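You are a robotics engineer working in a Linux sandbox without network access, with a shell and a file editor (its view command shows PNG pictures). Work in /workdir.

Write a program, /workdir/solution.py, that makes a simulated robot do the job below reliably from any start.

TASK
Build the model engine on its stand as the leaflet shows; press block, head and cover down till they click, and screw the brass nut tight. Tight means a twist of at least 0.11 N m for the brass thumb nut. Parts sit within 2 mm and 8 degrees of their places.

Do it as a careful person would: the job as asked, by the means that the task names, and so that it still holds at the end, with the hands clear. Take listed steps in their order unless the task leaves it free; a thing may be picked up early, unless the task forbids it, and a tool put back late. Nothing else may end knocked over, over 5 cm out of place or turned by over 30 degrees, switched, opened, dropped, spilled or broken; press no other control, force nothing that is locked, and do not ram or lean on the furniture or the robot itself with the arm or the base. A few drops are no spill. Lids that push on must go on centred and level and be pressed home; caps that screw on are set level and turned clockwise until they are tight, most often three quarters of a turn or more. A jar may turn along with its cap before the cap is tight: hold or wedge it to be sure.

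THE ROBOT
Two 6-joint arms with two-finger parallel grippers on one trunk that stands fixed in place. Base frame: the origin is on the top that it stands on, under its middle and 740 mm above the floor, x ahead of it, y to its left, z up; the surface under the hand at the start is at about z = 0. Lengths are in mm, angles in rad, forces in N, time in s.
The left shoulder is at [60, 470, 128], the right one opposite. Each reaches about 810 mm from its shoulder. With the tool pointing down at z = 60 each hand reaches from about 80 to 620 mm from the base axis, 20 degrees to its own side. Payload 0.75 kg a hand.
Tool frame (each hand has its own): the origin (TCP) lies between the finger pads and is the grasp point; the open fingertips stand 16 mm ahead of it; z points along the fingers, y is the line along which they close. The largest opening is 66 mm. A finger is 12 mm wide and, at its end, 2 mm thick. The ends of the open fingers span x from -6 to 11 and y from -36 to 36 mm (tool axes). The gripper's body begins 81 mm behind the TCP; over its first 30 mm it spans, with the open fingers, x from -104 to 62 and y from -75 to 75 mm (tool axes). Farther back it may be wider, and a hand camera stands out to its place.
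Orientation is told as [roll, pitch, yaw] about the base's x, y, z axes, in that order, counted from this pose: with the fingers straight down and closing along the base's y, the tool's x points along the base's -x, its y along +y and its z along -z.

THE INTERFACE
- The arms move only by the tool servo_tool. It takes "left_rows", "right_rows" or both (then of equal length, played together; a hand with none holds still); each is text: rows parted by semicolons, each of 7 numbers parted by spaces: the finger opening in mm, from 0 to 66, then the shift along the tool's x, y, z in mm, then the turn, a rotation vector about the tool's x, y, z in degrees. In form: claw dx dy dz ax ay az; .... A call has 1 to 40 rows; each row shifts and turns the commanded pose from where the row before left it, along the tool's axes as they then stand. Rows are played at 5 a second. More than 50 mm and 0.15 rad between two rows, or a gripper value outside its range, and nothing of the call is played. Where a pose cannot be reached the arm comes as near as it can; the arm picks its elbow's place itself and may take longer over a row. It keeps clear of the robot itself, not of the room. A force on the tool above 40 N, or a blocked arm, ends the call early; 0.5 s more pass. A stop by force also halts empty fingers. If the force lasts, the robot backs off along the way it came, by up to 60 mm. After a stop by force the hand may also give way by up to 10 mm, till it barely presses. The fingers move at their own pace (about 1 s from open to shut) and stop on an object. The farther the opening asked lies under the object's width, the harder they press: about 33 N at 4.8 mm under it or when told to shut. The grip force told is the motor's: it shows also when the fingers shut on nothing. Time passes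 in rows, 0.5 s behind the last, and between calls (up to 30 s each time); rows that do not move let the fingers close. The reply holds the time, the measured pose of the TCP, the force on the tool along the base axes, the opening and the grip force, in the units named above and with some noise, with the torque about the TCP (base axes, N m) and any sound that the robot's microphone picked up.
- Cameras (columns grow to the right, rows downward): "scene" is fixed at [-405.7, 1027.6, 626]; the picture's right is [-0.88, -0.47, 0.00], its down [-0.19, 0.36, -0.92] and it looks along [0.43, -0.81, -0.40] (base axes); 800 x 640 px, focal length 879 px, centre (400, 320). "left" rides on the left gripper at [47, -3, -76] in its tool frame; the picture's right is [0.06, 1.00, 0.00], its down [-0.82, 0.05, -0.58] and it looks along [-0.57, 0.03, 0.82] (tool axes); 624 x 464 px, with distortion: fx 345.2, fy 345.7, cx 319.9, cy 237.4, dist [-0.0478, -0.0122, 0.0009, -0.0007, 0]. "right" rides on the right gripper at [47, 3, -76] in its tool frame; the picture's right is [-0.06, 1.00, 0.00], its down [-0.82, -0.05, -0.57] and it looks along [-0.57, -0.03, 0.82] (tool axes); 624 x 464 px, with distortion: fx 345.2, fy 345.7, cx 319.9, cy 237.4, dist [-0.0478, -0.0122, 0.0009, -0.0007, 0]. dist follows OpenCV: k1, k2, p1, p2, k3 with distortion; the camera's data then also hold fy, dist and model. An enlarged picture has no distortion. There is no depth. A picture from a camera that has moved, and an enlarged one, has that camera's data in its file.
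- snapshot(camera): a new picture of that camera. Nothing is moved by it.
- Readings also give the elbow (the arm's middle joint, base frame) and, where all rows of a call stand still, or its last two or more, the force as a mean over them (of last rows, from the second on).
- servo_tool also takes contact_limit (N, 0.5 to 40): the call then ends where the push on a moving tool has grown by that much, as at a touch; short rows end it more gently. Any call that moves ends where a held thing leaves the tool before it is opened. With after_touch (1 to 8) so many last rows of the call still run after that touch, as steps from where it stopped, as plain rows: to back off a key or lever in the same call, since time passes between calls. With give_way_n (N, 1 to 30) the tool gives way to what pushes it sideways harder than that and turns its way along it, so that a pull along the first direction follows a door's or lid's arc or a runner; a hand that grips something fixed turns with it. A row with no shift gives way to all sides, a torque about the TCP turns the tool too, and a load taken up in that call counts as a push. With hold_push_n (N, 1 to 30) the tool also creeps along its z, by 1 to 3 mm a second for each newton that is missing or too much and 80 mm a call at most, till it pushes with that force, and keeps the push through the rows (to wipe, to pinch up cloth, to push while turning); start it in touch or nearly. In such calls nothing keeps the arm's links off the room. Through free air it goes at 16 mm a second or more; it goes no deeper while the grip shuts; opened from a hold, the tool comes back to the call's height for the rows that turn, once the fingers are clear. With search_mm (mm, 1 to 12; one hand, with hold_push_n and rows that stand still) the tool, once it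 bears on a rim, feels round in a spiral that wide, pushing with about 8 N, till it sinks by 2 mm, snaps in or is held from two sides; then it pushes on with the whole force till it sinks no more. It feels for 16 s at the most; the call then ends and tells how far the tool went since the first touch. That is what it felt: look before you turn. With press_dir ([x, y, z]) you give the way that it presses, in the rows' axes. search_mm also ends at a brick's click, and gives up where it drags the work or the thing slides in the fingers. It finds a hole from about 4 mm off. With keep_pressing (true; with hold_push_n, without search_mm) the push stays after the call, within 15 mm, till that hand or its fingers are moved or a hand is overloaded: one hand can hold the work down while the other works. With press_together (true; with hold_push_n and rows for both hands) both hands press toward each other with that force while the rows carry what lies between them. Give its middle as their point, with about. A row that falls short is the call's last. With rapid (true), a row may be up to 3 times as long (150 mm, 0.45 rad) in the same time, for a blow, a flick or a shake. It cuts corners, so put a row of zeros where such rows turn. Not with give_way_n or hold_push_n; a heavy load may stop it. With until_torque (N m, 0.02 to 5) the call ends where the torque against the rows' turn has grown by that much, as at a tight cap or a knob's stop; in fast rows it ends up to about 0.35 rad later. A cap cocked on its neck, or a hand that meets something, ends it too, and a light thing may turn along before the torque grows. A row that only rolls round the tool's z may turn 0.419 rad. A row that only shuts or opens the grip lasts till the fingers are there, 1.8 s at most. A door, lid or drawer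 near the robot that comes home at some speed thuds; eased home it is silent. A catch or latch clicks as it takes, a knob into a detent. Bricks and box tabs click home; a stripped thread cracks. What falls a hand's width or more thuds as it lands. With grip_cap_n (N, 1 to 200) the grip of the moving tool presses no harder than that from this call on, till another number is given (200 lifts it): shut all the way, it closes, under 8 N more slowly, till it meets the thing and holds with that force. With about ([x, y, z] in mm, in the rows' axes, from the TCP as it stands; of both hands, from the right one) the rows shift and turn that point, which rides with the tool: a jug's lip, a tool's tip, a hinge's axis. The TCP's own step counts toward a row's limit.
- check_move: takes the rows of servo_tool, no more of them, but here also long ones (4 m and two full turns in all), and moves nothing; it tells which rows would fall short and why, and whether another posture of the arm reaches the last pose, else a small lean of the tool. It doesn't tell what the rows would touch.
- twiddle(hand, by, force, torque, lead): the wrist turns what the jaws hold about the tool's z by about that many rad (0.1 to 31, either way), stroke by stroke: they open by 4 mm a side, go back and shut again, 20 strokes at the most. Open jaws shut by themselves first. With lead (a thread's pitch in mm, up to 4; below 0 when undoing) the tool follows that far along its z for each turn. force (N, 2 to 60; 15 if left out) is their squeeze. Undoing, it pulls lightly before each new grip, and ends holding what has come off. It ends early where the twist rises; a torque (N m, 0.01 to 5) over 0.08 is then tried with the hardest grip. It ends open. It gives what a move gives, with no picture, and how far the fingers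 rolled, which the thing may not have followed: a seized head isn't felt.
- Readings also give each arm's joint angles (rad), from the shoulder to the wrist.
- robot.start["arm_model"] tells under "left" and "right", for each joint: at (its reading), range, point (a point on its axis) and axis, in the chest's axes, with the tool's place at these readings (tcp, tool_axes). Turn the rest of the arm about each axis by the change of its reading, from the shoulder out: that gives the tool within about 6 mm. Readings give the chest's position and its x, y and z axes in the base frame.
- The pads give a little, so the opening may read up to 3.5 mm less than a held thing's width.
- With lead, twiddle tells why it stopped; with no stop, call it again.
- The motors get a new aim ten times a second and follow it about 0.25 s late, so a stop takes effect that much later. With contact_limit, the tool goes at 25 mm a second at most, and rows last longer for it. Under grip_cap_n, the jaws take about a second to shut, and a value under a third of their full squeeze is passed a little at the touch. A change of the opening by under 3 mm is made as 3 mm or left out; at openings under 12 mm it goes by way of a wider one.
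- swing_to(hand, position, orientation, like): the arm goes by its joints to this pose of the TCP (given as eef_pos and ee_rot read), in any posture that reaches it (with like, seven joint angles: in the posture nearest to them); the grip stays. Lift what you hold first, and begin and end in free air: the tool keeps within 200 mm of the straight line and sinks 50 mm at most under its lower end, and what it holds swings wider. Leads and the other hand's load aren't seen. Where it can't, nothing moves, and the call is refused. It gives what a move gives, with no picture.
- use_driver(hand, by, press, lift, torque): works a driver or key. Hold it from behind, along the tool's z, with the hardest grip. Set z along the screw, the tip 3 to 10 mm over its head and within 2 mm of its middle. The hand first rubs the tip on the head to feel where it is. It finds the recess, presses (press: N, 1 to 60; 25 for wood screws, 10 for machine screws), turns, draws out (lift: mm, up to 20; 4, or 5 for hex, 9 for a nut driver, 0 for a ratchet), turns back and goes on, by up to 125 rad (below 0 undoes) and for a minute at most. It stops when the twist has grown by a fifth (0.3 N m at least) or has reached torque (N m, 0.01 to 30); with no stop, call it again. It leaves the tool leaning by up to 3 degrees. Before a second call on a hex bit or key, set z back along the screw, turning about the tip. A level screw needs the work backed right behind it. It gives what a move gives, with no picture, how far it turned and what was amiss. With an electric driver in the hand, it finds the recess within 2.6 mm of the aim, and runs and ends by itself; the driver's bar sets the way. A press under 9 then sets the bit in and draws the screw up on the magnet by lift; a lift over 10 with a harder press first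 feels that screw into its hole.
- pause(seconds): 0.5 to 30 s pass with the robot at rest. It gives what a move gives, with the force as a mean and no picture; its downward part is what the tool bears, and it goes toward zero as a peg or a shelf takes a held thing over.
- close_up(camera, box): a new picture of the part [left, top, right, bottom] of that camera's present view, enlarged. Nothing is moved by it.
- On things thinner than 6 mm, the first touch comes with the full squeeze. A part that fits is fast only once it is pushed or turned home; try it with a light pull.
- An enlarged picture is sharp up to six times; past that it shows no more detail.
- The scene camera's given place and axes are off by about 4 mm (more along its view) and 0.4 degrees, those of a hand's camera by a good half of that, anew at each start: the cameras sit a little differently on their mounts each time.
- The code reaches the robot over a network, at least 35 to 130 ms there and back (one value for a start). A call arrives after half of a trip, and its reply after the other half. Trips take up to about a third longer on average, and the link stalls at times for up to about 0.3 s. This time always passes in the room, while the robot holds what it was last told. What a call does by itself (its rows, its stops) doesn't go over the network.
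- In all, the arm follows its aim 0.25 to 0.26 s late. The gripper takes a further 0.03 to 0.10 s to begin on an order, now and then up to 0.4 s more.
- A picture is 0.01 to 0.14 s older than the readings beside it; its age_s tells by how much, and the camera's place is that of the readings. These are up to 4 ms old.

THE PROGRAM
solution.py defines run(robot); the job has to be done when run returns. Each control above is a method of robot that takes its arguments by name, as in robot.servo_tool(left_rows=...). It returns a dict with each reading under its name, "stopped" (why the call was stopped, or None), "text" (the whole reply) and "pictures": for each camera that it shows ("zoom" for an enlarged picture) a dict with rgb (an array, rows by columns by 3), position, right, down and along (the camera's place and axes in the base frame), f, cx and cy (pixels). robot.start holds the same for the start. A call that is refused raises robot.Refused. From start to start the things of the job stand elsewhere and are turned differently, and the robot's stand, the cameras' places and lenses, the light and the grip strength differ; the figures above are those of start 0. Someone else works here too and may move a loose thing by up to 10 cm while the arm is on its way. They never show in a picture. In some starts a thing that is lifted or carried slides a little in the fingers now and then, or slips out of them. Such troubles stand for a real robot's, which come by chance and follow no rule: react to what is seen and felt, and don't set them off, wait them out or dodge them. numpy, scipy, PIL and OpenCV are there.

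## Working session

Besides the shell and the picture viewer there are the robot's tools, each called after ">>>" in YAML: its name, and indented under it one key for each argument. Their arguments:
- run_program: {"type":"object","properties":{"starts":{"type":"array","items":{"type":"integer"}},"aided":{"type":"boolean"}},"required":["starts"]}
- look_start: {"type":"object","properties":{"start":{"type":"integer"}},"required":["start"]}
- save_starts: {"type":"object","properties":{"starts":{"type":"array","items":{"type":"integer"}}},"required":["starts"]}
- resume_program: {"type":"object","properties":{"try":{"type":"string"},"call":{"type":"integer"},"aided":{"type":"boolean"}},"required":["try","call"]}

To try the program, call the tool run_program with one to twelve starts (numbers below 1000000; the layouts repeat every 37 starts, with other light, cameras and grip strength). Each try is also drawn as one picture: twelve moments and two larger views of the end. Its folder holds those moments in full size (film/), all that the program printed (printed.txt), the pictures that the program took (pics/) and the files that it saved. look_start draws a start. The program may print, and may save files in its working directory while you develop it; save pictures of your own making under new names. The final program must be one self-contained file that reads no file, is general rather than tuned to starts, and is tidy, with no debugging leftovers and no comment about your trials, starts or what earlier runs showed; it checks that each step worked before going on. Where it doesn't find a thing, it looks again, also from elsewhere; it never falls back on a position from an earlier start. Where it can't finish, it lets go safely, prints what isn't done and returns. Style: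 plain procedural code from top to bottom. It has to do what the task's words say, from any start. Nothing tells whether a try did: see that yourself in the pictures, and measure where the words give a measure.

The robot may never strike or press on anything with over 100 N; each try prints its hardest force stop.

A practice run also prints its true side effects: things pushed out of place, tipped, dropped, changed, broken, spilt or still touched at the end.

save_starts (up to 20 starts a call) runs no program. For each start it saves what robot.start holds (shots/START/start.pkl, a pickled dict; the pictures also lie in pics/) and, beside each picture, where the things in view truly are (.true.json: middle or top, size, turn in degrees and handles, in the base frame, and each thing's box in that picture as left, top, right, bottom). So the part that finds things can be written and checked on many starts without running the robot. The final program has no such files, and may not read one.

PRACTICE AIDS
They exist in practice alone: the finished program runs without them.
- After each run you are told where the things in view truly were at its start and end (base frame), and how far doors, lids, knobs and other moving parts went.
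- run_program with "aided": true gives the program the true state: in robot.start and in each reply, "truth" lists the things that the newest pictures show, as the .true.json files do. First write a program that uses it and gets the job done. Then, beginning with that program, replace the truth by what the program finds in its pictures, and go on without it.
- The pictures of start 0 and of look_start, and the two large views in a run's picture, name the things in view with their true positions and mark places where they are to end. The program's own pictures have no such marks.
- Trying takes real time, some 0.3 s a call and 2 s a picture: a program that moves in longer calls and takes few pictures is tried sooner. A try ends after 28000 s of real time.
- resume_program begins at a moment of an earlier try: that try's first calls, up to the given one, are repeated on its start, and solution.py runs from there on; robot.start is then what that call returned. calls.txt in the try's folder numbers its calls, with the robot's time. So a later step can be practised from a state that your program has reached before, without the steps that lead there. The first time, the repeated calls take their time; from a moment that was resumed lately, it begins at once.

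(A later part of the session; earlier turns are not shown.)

```bash
cd /workdir; cat src/75_look.py
```

```text
# ---------------------------------------------------------------------------------------------------------------------
# Keeping track of where everything is. A landmark is a thing whose pose is settled; a seat, a pose on the sump.
# ---------------------------------------------------------------------------------------------------------------------

STEPS = [("crank", ALONG), ("block", FLAT), *[("piston", shift(x, 0, 42)) for x in BORES], ("head", shift(0, 0, 66)),
         *[("cam", shift(0, y, 99) @ ALONG) for y in (14, -14)], ("cover", shift(0, 0, 90)),
         *[("boot", shift(x, 0, 120.4)) for x in BORES], ("cleaner", shift(0, 58, 103)), ("nut", shift(0, 58, 116.5))]
WORKSPACE = np.array([(-490, -330), (490, 270)])


def make_thing(kind, T, landmark=False, seat=None):
    return Record(kind=kind, T=T, landmark=landmark, seat=seat, astray=False, turned=0.0)


def centre(thing):
    return point(thing.T, SHAPES[thing.kind].middle)


def loose(things, kind=None):
    return [thing for thing in things if thing.kind in HEARTS and not thing.landmark and kind in (None, thing.kind)]


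def engine(things):
    """The stand and the parts that are home on it."""
    return [thing for thing in things if thing.landmark and thing.seat is not None]


def on_engine(things, seat):
    return engine(things)[0].T @ seat


def track_engine(things, views):
    """Finds anew where the engine stands, for it may slide on the mat."""
    parts = engine(things)

    def observe(T):
        shown = [moved(part, T @ part.seat) for part in parts]
        return [(view, marks_in(view, shown, others(things, *parts))) for view in views]

    for reach in 2, 12:
        found = fit(observe, parts[0].T, spread((reach, reach, 0.01), (1e-5, 1e-5, reach / 150)))
        dbg('engine %.2f %d' % (found.share, found.support), offset(SUMP, found.T)[[0, 1, 5]] * [1, 1, 1000])
        if found.share > 0.45 and found.support > 50:
            for part in parts:
                part.T = found.T @ part.seat
            return


def note_strays(things, views):
    """Marks the loose parts that the views do not show where they were."""
    for thing in loose(things):
        if thing.seat is None and likeness(thing.kind, thing.T[None], views)[0][0] < -0.15:
            clear = [without(view, others(things, thing)) for view in views]
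            thing.astray = likeness(thing.kind, thing.T[None], clear)[0][0] < -0.15
            dbg('stray?', thing.kind, thing.T[:3, 3], thing.astray)


def take_stock(things, views, low, high):
    """Strikes out the strays, and finds the missing parts between the two corners."""
    note_strays(things, views)
    things[:] = [thing for thing in things if not thing.astray]
    views = [without(view, things) for view in views]
    atop = apply(on_engine(things, FLAT), DICE.uniform((-75, -35, 0), (75, 85, 135), (8000, 3)))
    places = np.vstack([DICE.uniform((*low, -6), (*high, 55), (150000, 3)), atop])
    room = gaps(places[:, None], np.zeros(1), things, 60.0).min(0)
    places = places[(room > 2) & (room < 56)]
    for kind in HEARTS if views else ():
        wanted, untried = sum(step[0] == kind for step in STEPS), places
        for _ in range(wanted + 2):
            if sum(thing.kind == kind for thing in things) < wanted:
                found = find(kind, views, things, sightings(kind, views, things, untried))
                dbg('stock', kind, found.T[:3, 3], np.array([found.worth, found.match, found.share]))
                if found.share > 0.3 and found.worth > (0.05 if found.share > 0.5 else 0.1):
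                    things.append(make_thing(kind, found.T))
                    views = [without(view, things[-1:]) for view in views]
                elif kind == "piston":
                    untried = untried[norm(untried - found.T[:3, 3], axis=1) > 20]


def floor_spots(things, low, high):
    spots = DICE.uniform((*low, 5), (*high, 5), (400, 3))
    return spots[~hidden(spots, np.array([0, -60, 500]), [one for one in things if one.kind not in HEARTS])]


def search(arms, near=None):
    """Looks for the parts anew: round one place, or all over the table."""
    things = arms[0].things
    if near is None:
        spots = np.vstack([floor_spots(things, *WORKSPACE), floor_spots(things, -MAT - 40, MAT + 40)])
        take_stock(things, survey(arms, spots, 14, 320), *WORKSPACE)
    else:
        corners = np.clip(near[:2] + [[-150], [150]], *WORKSPACE)
        lookers = arms if abs(near[0]) < 110 else [arms[int(near[0] > 0)]]
        take_stock(things, survey(lookers, floor_spots(things, *corners), 6, 300), *corners)


def set_up(robot):
    """Gives the two arms. They share one list of things, in which the fixed ones stand at a guess."""
    things = [make_thing("robot", ROUGH_BASE), make_thing("leaflet", shift(0, 175, TABLE)), make_thing("room", FLAT),
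              make_thing("mat", FLAT, True), make_thing("plinth", SUMP, True, FLAT), make_thing("sump", SUMP, True, FLAT)]
    arms = [make_arm(robot, hand, things) for hand in ("left", "right")]
    for arm, other in zip(arms, arms[::-1]):
        arm.other = other
        mount_camera(arm)
    return arms


def get_bearings(arms):
    """Finds the mat, the leaflet, the stand and the parts. Tells whether the mat was to be seen."""
    trunk, leaflet, *_ = things = arms[0].things
    inner = floor_spots(things, -MAT - 40, MAT + 40)
    views = survey(arms, inner, 4, 400)
    trunk.T = shift(*np.mean([arm.error[:3] for arm in arms], 0)) @ ROUGH_BASE
    views += survey(arms[::-1], np.vstack([inner, floor_spots(things, *WORKSPACE)]), 10, 340)
    if len(views) < 6:
        return False
    find_leaflet(leaflet, views)
    track_engine(things, views)
    take_stock(things, views, *WORKSPACE)
    return True


def mat_in_view(arm, q):
    """How well the camera would see the mat from each posture, 1 at best."""
    eyes = tool_pose(arm, q) @ arm.eye.T
    rays = sight(moved(arm.eye, np.eye(4)), np.mgrid[30:624:80, 20:150:60].T) @ np.swapaxes(eyes[:, :3, :3], 1, 2)
    ground = eyes[:, None, :2, 3] + rays[..., :2] * eyes[:, None, 2:3, 3] / np.maximum(-rays[..., 2:], 0.01)
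    return np.minimum(2 * (abs(ground) < MAT).all(-1).mean(1), 1)


def prospects(arm, q, thing, screens):
    """How good a look at the part each posture gives, and the way from the part to the camera."""
    skin = apply(thing.T, SHAPES[thing.kind].skin[:30, :3])
    eyes = (tool_pose(arm, q) @ arm.eye.T)[:, :3, 3]
    shown = np.array([1 - hidden(skin, eye, screens).mean() for eye in eyes])
    return 2 * shown / (shown.max() + 0.01) + mat_in_view(arm, q) - rows_to(arm, q) / 60, unit(eyes - centre(thing))


def look_at(arm, thing):
    """A wide and an enlarged view of the part from where the hand is, once the hand's true pose is known."""
    wide = picture(arm)
    located = locate(arm, wide)
    close = picture(arm, centre(thing), 1.15 * SHAPES[thing.kind].radius + 10)
    return Record(located=located, wide=wide, close=without(close, others(arm.things, thing)))


def look_round(arm, thing):
    """Enlarged views of the part from two sides. The wide ones serve to check on all the rest."""
    looks = []
    for _ in range(2):
        q = outlooks(arm, np.tile(centre(thing), (600, 1)), 190 + SHAPES[thing.kind].radius, 90)[:60]
        if not len(q):
            raise Setback(f"the {arm.hand} camera cannot get at the {thing.kind}")
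        worth, ways = prospects(arm, q, thing, others(arm.things, thing))
        worth += sum(np.minimum(angle(ways, unit(look.wide.T[:3, 3] - centre(thing))), 0.9) for look in looks)
        if thing.kind == "cover" and not looks:
            worth += 3 * np.minimum(abs(ways @ thing.T[:3, 0]), 0.65)  # Only its ends tell which way round it is.
        travel(arm, q[np.argmax(worth + np.minimum(angle(ways, Z), 0.7))])
        looks.append(look_at(arm, thing))
    wide = [look.wide for look in looks if look.located]
    note_strays(others(arm.things, thing), wide)
    if thing.seat is not None:
        track_engine(arm.things, wide)
    return [look.close for look in looks]


def examine(arms, thing):
    """Finds a loose part anew, from close by."""
    thing.astray, things = True, others(arms[0].things, thing)
    views = look_round(arms[int(centre(thing)[0] > 0)], thing)
    places = DICE.normal(point(thing.T, Z * HEARTS[thing.kind][1]), 12, (4000, 3))
    found = find(thing.kind, views, things, [thing.T, *sightings(thing.kind, views, things, places)])
    dbg('examine', thing.kind, np.array([found.match, found.share, found.support, found.T[2, 2]]), found.T[:3, 3], offset(thing.T, found.T)[:3])
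    show('ex', views, moved(thing, found.T))
    if found.match < (0.05 if found.support > 200 else 0.15) or found.share < max(0.33, 0.55 - found.match / 2):
        raise Setback(f"the {thing.kind} is not where it was")
    thing.T, thing.astray = found.T, False
    if thing.kind == "cover":
        thing.T = right_way_round(thing.T, views, things)


def refit(thing, guesses, pivot, doubt, views, things):
    """Fits the part to the edges in the views from each guess at its pose, turning it about the pivot (its own frame)."""
    heart, screens = shift(*pivot), others(things, thing)

    def observe(T):
        return [(view, marks_in(view, [moved(thing, T @ inv(heart))], screens)) for view in views]

    for _ in range(2 if thing.kind == "cam" else 1):  # A camshaft may have rolled, and its lobes with it.
        found = max((fit(observe, T @ heart, doubt, starts=48) for T in guesses), key=lambda one: one.support * one.share)
        found.T = found.T @ inv(heart)
        guesses = lookalikes(thing.kind, found.T)
    dbg('refit', thing.kind, len(views), '%.2f %d' % (found.share, found.support), offset(thing.T @ heart, found.T @ heart) * MR)
    show('fit', views, moved(thing, found.T))
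    return found
```

```bash
cd /workdir; cat src/60_find.py src/20_parts.py
```

```text
# ---------------------------------------------------------------------------------------------------------------------
# Finding parts
# ---------------------------------------------------------------------------------------------------------------------

# How much a pixel's colour (columns, PLAIN to DARK) speaks for a paint (rows, PLAIN to STEEL).
LIKES = np.array([[0, 0, 0, 0, 0, 0, 0, 0, 0, 0, 0]] * 4 + [
    [0, -4, -4, -4, 4, -4, -4, -4, -1, -2, 2],
    [0, -4, -4, 1, -4, 4, 2, -4, -4, 0, 1],
    [0, -4, -3, 2, -4, 2, 4, -4, 0, 0, 0],
    [0, -4, -3, -1, -4, -4, -4, 4, 3, -2, -2],
    [0, -3, -2, 0, -4, -4, 0, 3, 4, 0, 0],
    [0, -4, -3, -1, -4, -4, -2, -2, -1, 4, 2],
    [0, -3, -4, 0, -4, -4, -4, -4, -2, 2, 4],
    [0, -3, -3, -1, -2, -2, -2, -2, -1, 4, 3]]) / 4

# For each part: its main paint, and the middle of its main body.
HEARTS = dict(block=(BLUE, 33), cover=(RED, 14), head=(GREY, 12), crank=(DARK, 0), cleaner=(GREY, 0), cam=(BRASS, 72),
              piston=(GREY, 12), nut=(BRASS, 2), boot=(YELLOW, 5))
# The colours of the things that are plain enough for other parts to be made out against them.
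BACKDROPS = dict(mat=[], plinth=[BROWN, RED, ORANGE], block=[BLUE], cover=[BROWN, RED, ORANGE])
BEARINGS = unit(DICE.normal(size=(400, 3)))


def showing(form):
    """For each bearing: the area that each skin point shows, and whether its halo point lies beside the outline."""
    if not hasattr(form, "shows"):
        P, normals, areas = form.skin[:500, :3], form.skin[:500, 3:6], form.skin[:500, 6]
        form.halo = P + normals * (3 + form.radius / 12)
        form.shows = np.maximum(BEARINGS @ normals.T, 0) * areas * [
            pierce(form.solids, P + 0.3 * normals, P + 500 * way, -0.2).min(0) == 1 for way in BEARINGS]
        form.beside = np.array([pierce(form.solids, form.halo - 500 * way, form.halo + 500 * way, 2).min(0) == 1
                                for way in BEARINGS])
    return form


def paints_at(view, P):
    """The colours seen at these points; PLAIN where they are out of sight."""
    x, y = np.moveaxis(np.rint(project(view, P)).astype(int), -1, 0)
    height, width = view.paints.shape
    index = (y * width + x) * ((x >= 0) & (x < width) & (y >= 0) & (y < height))
    return view.paints.ravel()[index] * (index > 0) * ((P - view.T[:3, 3]) @ view.T[:3, 2] < view.depth.ravel()[index])


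def without(view, things):
    """The view with the things' depth noted. Backdrops count as bare mat in it, and the other things are blanked."""
    height, width = view.paints.shape
    eye, rays = view.T[:3, 3], 1500 * sight(view, np.mgrid[1:width:3, 1:height:3].T)
    view = moved(view, view.T)
    for thing in [*things, *view.screens]:
        if thing.kind != "room":
            share = open_share(eye + rays, eye, [thing], 0 if thing.kind == "mat" else 2)
            depth = np.where(share < 1, share * (rays @ view.T[:3, 2]), 1500).reshape(-1, (width + 1) // 3)
            depth = cv2.resize(np.float32(depth), (width, height), interpolation=cv2.INTER_NEAREST)
            view.depth = np.minimum(view.depth, depth + 2)
            own = np.isin(view.paints, BACKDROPS.get(thing.kind, range(BROWN, STEEL))) & (depth < 1500)
            view.paints = np.where(own, GREEN if thing.kind in BACKDROPS else PLAIN, view.paints)
    return view


def likeness(kind, poses, views, count=500):
    """How well each pose accounts for the colours in the views, 1 at best; and how much of the part shows at all."""
    form = showing(SHAPES[kind])
    P, halo = apply(poses, form.skin[:count, :3]), apply(poses, form.halo[:count])
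    normals, paints = form.skin[:count, 3:6], form.skin[:count, 7].astype(int)
    liked, shown = np.zeros((2, len(poses)))
    for view in views:
        way = unit(view.T[:3, 3] - poses[:, :3, 3])
        sharpness = np.minimum(1.2 * view.focal[0] / norm(view.T[:3, 3] - poses[:, :3, 3], axis=1), 1.5) ** 3
        bearing = np.einsum("ni,nij->nj", way, poses[:, :3, :3])
        nearest = np.argmax(bearing @ BEARINGS.T, 1)
        mirrors_ground = (paints == STEEL) & (2 * (bearing @ normals.T) * (poses[:, 2, :3] @ normals.T) < way[:, 2:])
        areas = form.shows[nearest, :count] * np.where(mirrors_ground, 0.1, 1) * sharpness[:, None]
        beside = form.beside[nearest, :count]
        seen, around = np.zeros((2, *areas.shape), int)
        seen[areas > 0], around[beside] = paints_at(view, P[areas > 0]), paints_at(view, halo[beside])
        spill = np.sum(LIKES[HEARTS[kind][0], around] > 0.4, 1) / (beside.sum(1) + 1)
        liked += np.sum(areas * LIKES[paints, seen], 1) - 0.7 * spill * np.sum(areas * (seen > 0), 1)
        shown += np.sum(areas * (seen > 0), 1)
    buried = P[..., 2] + 2 < np.where((abs(P[..., 0]) < MAT[0]) & (abs(P[..., 1]) < MAT[1]), 0, TABLE)
    return liked / (shown + form.shows[:, :count].sum(1).mean()) - buried.mean(1), shown


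def part_gaps(kind, poses, things, count=300):
    """For each thing and each pose, the gap between it and the part."""
    skin = apply(poses, SHAPES[kind].skin[:count, :3])
    return gaps(skin, np.zeros(skin.shape[1]), things)


BOXES = ("block", "head", "cover")


def restings(kind, places):
    """Poses, drawn at random, in which the part might rest with its heart near one of the places."""
    count = len(places)
    R = rot(DICE.normal(0, 0.1, (count, 3))) @ rot(DICE.uniform(0, 2 * np.pi, (count, 1)) * Z)
    rolls = DICE.choice([1] if kind in ("crank", "cam") else [0, 0, 0, 0.5, 1, 1, 2, 3], (count, 1))
    return pose(R @ rot(rolls * np.pi / 2 * X), places) @ shift(0, 0, -HEARTS[kind][1])


def lookalikes(kind, T):
    """The pose, and those that might be taken for it."""
    heart = shift(0, 0, HEARTS[kind][1])
    if kind in BOXES:
        turns = [turn(Z * np.pi * j) @ turn(X * np.pi * k / 2) for j in (0, 1) for k in range(0, 4, 2 - (kind == "block"))]
    elif kind == "cam":
        turns = [turn(Z * np.pi * k / 5) for k in range(10)]
    elif kind == "cleaner":
        turns = [turn(X * np.pi * (T[2, 2] < 0))]
    else:
        turns = [np.eye(4), turn(X * np.pi)]
    poses = T @ heart @ np.array(turns) @ inv(heart)
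    if kind == "crank":
        poses = np.vstack([poses @ shift(0, 0, along) for along in (0, -4.5, 4.5, -14, 14)])
    if kind in ("piston", "boot"):
        axes = np.array([Z, -Z, *[rot(Z * k * np.pi / 7) @ unit(X + k % 2 * Z) for k in range(14)]])
        poses = np.vstack([poses[:1], pose(swing(Z, axes), point(T, heart[:3, 3])) @ inv(heart)])
    return poses


def colour_fit(kind, T, views, doubt, rounds):
    heart = shift(0, 0, HEARTS[kind][1])
    return climb(lambda at: likeness(kind, at @ inv(heart), views, 160)[0], T @ heart, doubt, rounds, 54) @ inv(heart)


def refine(kind, poses, views, things):
    """Improves the poses by their colours and the better ones by their edges, and gives the best."""
    radius = SHAPES[kind].radius
    doubt = spread(1.5 + radius / 30, min(0.3, 6 / radius))
    views = sorted(views, key=lambda view: -likeness(kind, poses, [view], 60)[1].sum() * view.focal[0]
                   / norm(view.T[:3, 3] - poses[0, :3, 3]))[:5]
    poses = np.array([*poses, *[colour_fit(kind, T, views, doubt, 4) for T in poses]])
    matches = likeness(kind, poses, views)[0]
    results = [fit_thing(kind, T, views, doubt / 2, things, 32) for T in poses[matches >= matches.max() - 0.15]]
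    for found in results:
        found.match = max(likeness(kind, found.T[None], views)[0][0], 0)
        afloat = max(part_gaps(kind, found.T[None], things).min(), 0)
        found.worth = found.match * found.share / (1 + (afloat / 6) ** 2)
    return max(results, key=lambda found: found.worth * found.support)


def votes(views, places, paint):
    seen = np.array([paints_at(view, places) for view in views])
    return LIKES[paint, seen].sum(0) / (np.sum(seen > 0, 0) + 1)


def sightings(kind, views, things, places):
    """Poses near any of the places at which the colours suggest a part of this kind."""
    paint, heart, radius = HEARTS[kind][0], Z * HEARTS[kind][1], SHAPES[kind].radius
    places = places[votes(views, places, paint) > 0.4]
    circle = rot(np.arange(12)[:, None] * np.pi / 6 * Z) @ X * (radius + 8)
    places = places[votes(views, places[:, None] + circle, paint).clip(0).mean(1) < 0.25]
    if not len(places):
        return []
    _, cell, crowd = np.unique(places[:, :2] // 20, axis=0, return_inverse=True, return_counts=True)
    odds = votes(views, places, paint) ** 3 / (crowd[cell] + 3)
    poses = restings(kind, DICE.normal(DICE.choice(places, 8000, p=odds / odds.sum()), 2 + 3 * (kind == "piston")))
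    poses = poses[np.argsort(-likeness(kind, poses, views, 50)[0])[:600]]
    solid = [thing for thing in things if thing.kind != "mat"]
    scores = likeness(kind, poses, views, 200)[0] * (part_gaps(kind, poses, solid, 40).min(0) > -8)
    seeds = []
    while len(seeds) < 6 and scores.max() > 0.05:
        T = poses[scores.argmax()]
        scores[norm(point(poses, heart) - point(T, heart), axis=1) < min(radius, 25)] = 0
        seeds.append(colour_fit(kind, T, views, spread(3 if kind == "cam" else radius / 7, min(0.3, 10 / radius)), 7))
    return seeds


def find(kind, views, things, seeds):
    """The likeliest pose of the part that any of the seeds leads to."""
    if not seeds:
        return Record(T=np.eye(4), worth=0.0, match=0.0, share=0.0, support=0.0)
    scores = likeness(kind, np.array(seeds), views)[0]
    best = max((refine(kind, T[None], views, things) for T in np.array(seeds)[scores >= scores.max() - 0.2]),
               key=lambda found: found.worth)
    for _ in range(3):
        before, best = best, refine(kind, lookalikes(kind, best.T), views, things)
        if best.worth < 1.15 * before.worth:
            break
    return best


def right_way_round(T, views, things):
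    """The cover's pose, turned about if need be. Its notches tell: they are less red than the wall between them."""
    poses, notched = T @ turn(np.pi * Z * [[0], [1]]), np.zeros(2)
    for k, view in itertools.product((0, 1), views):
        eye, P = view.T[:3, 3], apply(poses[k], [(66, s * y, z) for y in (14, 4) for s in SIDES for z in (6, 9, 12)])
        pixels, facing = project(view, P), unit(eye - P[0]) @ poses[k, :3, 0]
        notch, wall = (sample(view.rgb, pixels) @ (1, -1, 0)).reshape(2, -1).mean(1)
        dbg('notch', k, '%.2f %.0f %.0f' % (facing, notch, wall))
        if facing > 0.2 and wall > 5 and sample(view.free, pixels).all() and not hidden(P, eye, things).any():
            notched[k] += facing * np.clip(0.7 - notch / wall, -0.3, 0.3)
    if np.ptp(notched) < 0.03:
        raise Setback("it is not clear which way round the cover lies")
    return poses[notched.argmax()]


def find_leaflet(leaflet, views):
    guesses = [shift(x, 0, 0) @ leaflet.T for x in range(-75, 76, 15)]
    fits = [fit_thing("leaflet", T, views, spread((7, 6, 0.3), (0.002, 0.002, 0.025))) for T in guesses]
    leaflet.T = max(fits, key=lambda found: found.support * found.share).T


# ---------------------------------------------------------------------------------------------------------------------
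# The kit. The world's frame is the mat's: origin in the middle of its top, x to the robot's right, y away from it.
# Round parts have their axis along their own z.
# ---------------------------------------------------------------------------------------------------------------------

MAT = np.array([318.0, 148.0])
TABLE = -10.0
BORES = (-42, -14, 14, 42)
SIDES = (-1, 1)
CORNERS = list(itertools.product(SIDES, SIDES))
RACKS = dict(piston=[(x, -108, 27) for x in (-285, -237, -189, -141)], boot=[(x, -118, 13) for x in (135, 177, 219, 261)])
SUMP = shift(0, -72, 58)


def dowels(z):
    return sum((lathe([(2.5, z), (2.5, z + 5), (0.7, z + 9)], STEEL, at=shift(s * 61, -19, 0)) for s in SIDES), [])


def mat_shape():
    pitch = MAT / (16, 7.5)
    grid = [line((x, -118, 0), (x, 138, 0), LIGHT_LINE, 9.9) for x in np.arange(-15, 16) * pitch[0]]
    grid += [line((-298 if y > -118 else -100, y, 0), (298, y, 0), LIGHT_LINE, 9.9) for y in np.arange(-6.5, 7) * pitch[1]]
    racks = [box((-303, -122, 0), (-123, -94, 27), WOOD), box((119.5, -131, 0), (277, -105, 13), WOOD)]
    racks += [ring(radius, shift(*p)) for kind, radius in (("piston", 6.4), ("boot", 4.5)) for p in RACKS[kind]]
    cradles = [(x, -35, 5.5, 13, 19, 29) for x in (-279, -157)]
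    cradles += [(x, y, 3.5, 10, 11, 19) for x in (150, 260) for y in (-62, -12)]
    for x, y, gap, wide, bed, top in cradles:
        racks += [slab((x - 4, y - gap, 0), (x + 4, y + gap, bed), WOOD)]
        racks += [slab((x - 4, y + s * gap, 0), (x + 4, y + s * wide, top), WOOD) for s in SIDES]
    return shape(frame((*-MAT, 0), (*MAT, 0), 5), *grid, *racks)


def plinth_shape():
    return shape(slab((-95, -48, -58), (95, 78, -41.3)), frame((-95, -48, -41.3), (95, 78, -41.3)))


def sump_shape():
    ends = [box((s * 56, t * 6.7, -18), (s * 66, t * 27, 0)) for s, t in CORNERS]
    walls = [box((-56, s * 21, -18), (56, s * 27, 0)) for s in SIDES]
    return shape(slab((-66, -28, -41), (66, 28, -18)), rod(3.5, -41, 74, at=shift(0, 58, 0)), *ends, *walls, dowels(0))


def crank_shape():
    webs = [rod(13.6, x + s * 7.5 - 2.25, x + s * 7.5 + 2.25, DARK) for x in BORES for s in SIDES]
    return shape(rod(22.7, -76, -68, DARK), lathe([(12.9, 67.3), (10.9, 72), (12.9, 76)], DARK, rims=(0, 2)),
                 rod(5, -68, -52, STEEL, rims=()), rod(5, 52, 67.3, STEEL, rims=()), *webs)


def cam_shape():
    lobes = [rod(4.85, -2, 2, DARK, at=turn(Z * np.pi * quarter / 2) @ shift(1.2, 0, z + s * 3.5))
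             for z, quarter in zip(BORES, (0, 3, 1, 2)) for s in SIDES]
    collars = [rod(6.05, s * 49.5 - 1.5, s * 49.5 + 1.5, STEEL) for s in SIDES]
    return shape(rod(3.55, -58.8, 68, STEEL), rod(10.9, 68, 76, BRASS), *lobes, *collars)


def block_shape():
    bores = [ring(12.4, shift(x, 0, 66)) for x in BORES]
    plugs = [rod(5.7, 27, 27.8, BRASS, at=shift(x, 0, 42) @ turn(X * np.pi / 2), rims=(1,)) for x in BORES]
    _, *outside = box((-66, -27, 0), (66, 27, 66), BLUE)
    inside = [slab((-66, a, 0), (66, b, top))[0] for a, b, top in ((-27, -12.4, 66), (-27, 27, 64.5), (12.4, 27, 66))]
    return shape(outside, inside, frame((-56, -21, 0), (56, 21, 0)), *bores, *plugs, dowels(66))


def head_shape():
    tappets = [rod(3.1, 24, 26, BRASS, at=shift(x + s * 5, t * 14, 0), rims=(1,)) for x in BORES for s, t in CORNERS]
    forks = [slab((s * 52, t * 14 + u * 3.4, 24), (s * 58, t * 14 + u * 9, 39), STEEL) for s, t in CORNERS for u in SIDES]
    stud = shift(0, 58, 0)
    return shape(box((-66, -27, 0), (66, 27, 24), STEEL), slab((-21, 27, 6), (21, 44, 20), STEEL),
                 slab((-13, 45, 8), (13, 71, 28), BRASS), rod(14, 28, 30, STEEL, GREY, stud, rims=(1,)),
                 rod(2.4, 30, 57, STEEL, at=stud, rims=()), *tappets, *forks)


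def cover_shape():
    holes = [ring(4.3, shift(x, 0, 28)) for x in BORES]
    stripes = [line((-60, s * y + t * 0.6, 28.6), (60, s * y + t * 0.6, 28.6), step=12)
               for s, t in CORNERS for y in (13, 17, 21)]
    notches = [frame((66, s * 9.5, 0), (66, s * 18.5, 18), 2) for s in SIDES]
    return shape(box((-66, -27, 0), (66, 27, 28), RED), *holes, *stripes, *notches)


def piston_shape():
    return shape(lathe([(10, 1), (11.6, 3), (11.6, 22.2), (10.9, 23)], STEEL, rims=(0, 3)),
                 lathe([(2, -23), (5.4, -20), (5.4, -17.5), (3.3, -14.5), (3.3, 1)], STEEL, rims=(0, 1)),
                 *[ring(11.6, shift(0, 0, z), DARK_LINE) for z in (15, 17.5, 20)])


def boot_shape():
    return shape(lathe([(7, -2.4), (7, 10.9), (5.5, 13)], YELLOW),
                 lathe([(2.2, -12.8), (4, -10.3), (4, -2.4)], GREY, rims=(0, 2)))


def cleaner_shape():
    return shape(rod(25, -7, -5, STEEL, GREY), rod(24, -5, 5, ORANGE, rims=()), rod(25, 5, 7, STEEL, GREY),
                 *[ring(3, shift(0, 0, s * 7)) for s in SIDES])


def nut_shape():
    return shape(lathe([(12.4, -2.5), (13, -1.8), (13, 5.7), (12.4, 6.5)], BRASS, rims=(1, 3)),
                 rod(6, -6.5, -2.5, BRASS, rims=(0,)), *[ring(2.8, shift(0, 0, s * 6.5)) for s in SIDES])


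def room_shape():
    """The table, the board under the mat, and the space behind the leaflet that the arms stay out of."""
    return shape(slab((-900, -600, -60), (900, 600, TABLE)), slab((*-MAT - 2, TABLE), (*MAT + 2, 0)),
                 slab((-900, 380, TABLE), (900, 600, 900)), slab((-900, 170, 520), (900, 600, 900)))


def robot_shape():
    """The arms' feet and the camera mast, in the robot's base frame."""
    feet = [lathe([(112, 0), (112, 22), (66, 22), (66, 85), (50, 85), (50, 160)], DARK, at=shift(60, s * 470, 0), rims=())
            for s in SIDES]
    heels = [slab((-140, s * 415, 0), (0, s * 525, 60)) for s in SIDES]
    return shape(*feet, *heels, lathe([(52, 0), (52, 70), (38, 70), (38, 120)], rims=()),
                 rod(25, 0, 700, at=shift(0, 0, 100) @ turn(-0.3 * Y), rims=()))


def leaflet_shape():
    """The sheet, leaning back on its wedge."""
    corners = [(-210, 0, 4.5), (210, 0, 4.5), (210, 140, 266), (-210, 140, 266)]
    wedge = [slab((-210, 0.53 * z, z), (210, 193, z + 12)) for z in range(0, 264, 12)]
    return shape(*wedge, *[line(corners[k - 1], corners[k], step=8) for k in range(4)])


def finger_corners(width, back):
    """The corners of one finger's cross-section, so far back from its tip."""
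    return np.array([(2.5 + s * (4.4 + 0.3 * back), width / 2 + y, 15.3 - back)
                     for s in SIDES for y in (0.085 * back - 0.4, min(2.2 + 0.4 * back, 27))])


def finger_shape():
    return shape(*[slab(finger_corners(0, back)[0], finger_corners(0, back)[3] + 5 * Z) for back in range(5, 90, 5)])


def palm_shape():
    return shape(slab((-28, -75, -104), (35, 75, -73)), slab((-108, -28, -130), (62, 28, -77)), rod(42, -240, -100))


SHAPES = dict(room=room_shape(), robot=robot_shape(), leaflet=leaflet_shape(), mat=mat_shape(), plinth=plinth_shape(),
              sump=sump_shape(), crank=crank_shape(), block=block_shape(), piston=piston_shape(), head=head_shape(), cam=cam_shape(),
              cover=cover_shape(), boot=boot_shape(), cleaner=cleaner_shape(), nut=nut_shape(), finger=finger_shape(),
              palm=palm_shape(), forearm=shape(rod(45, 0, 300)))
```

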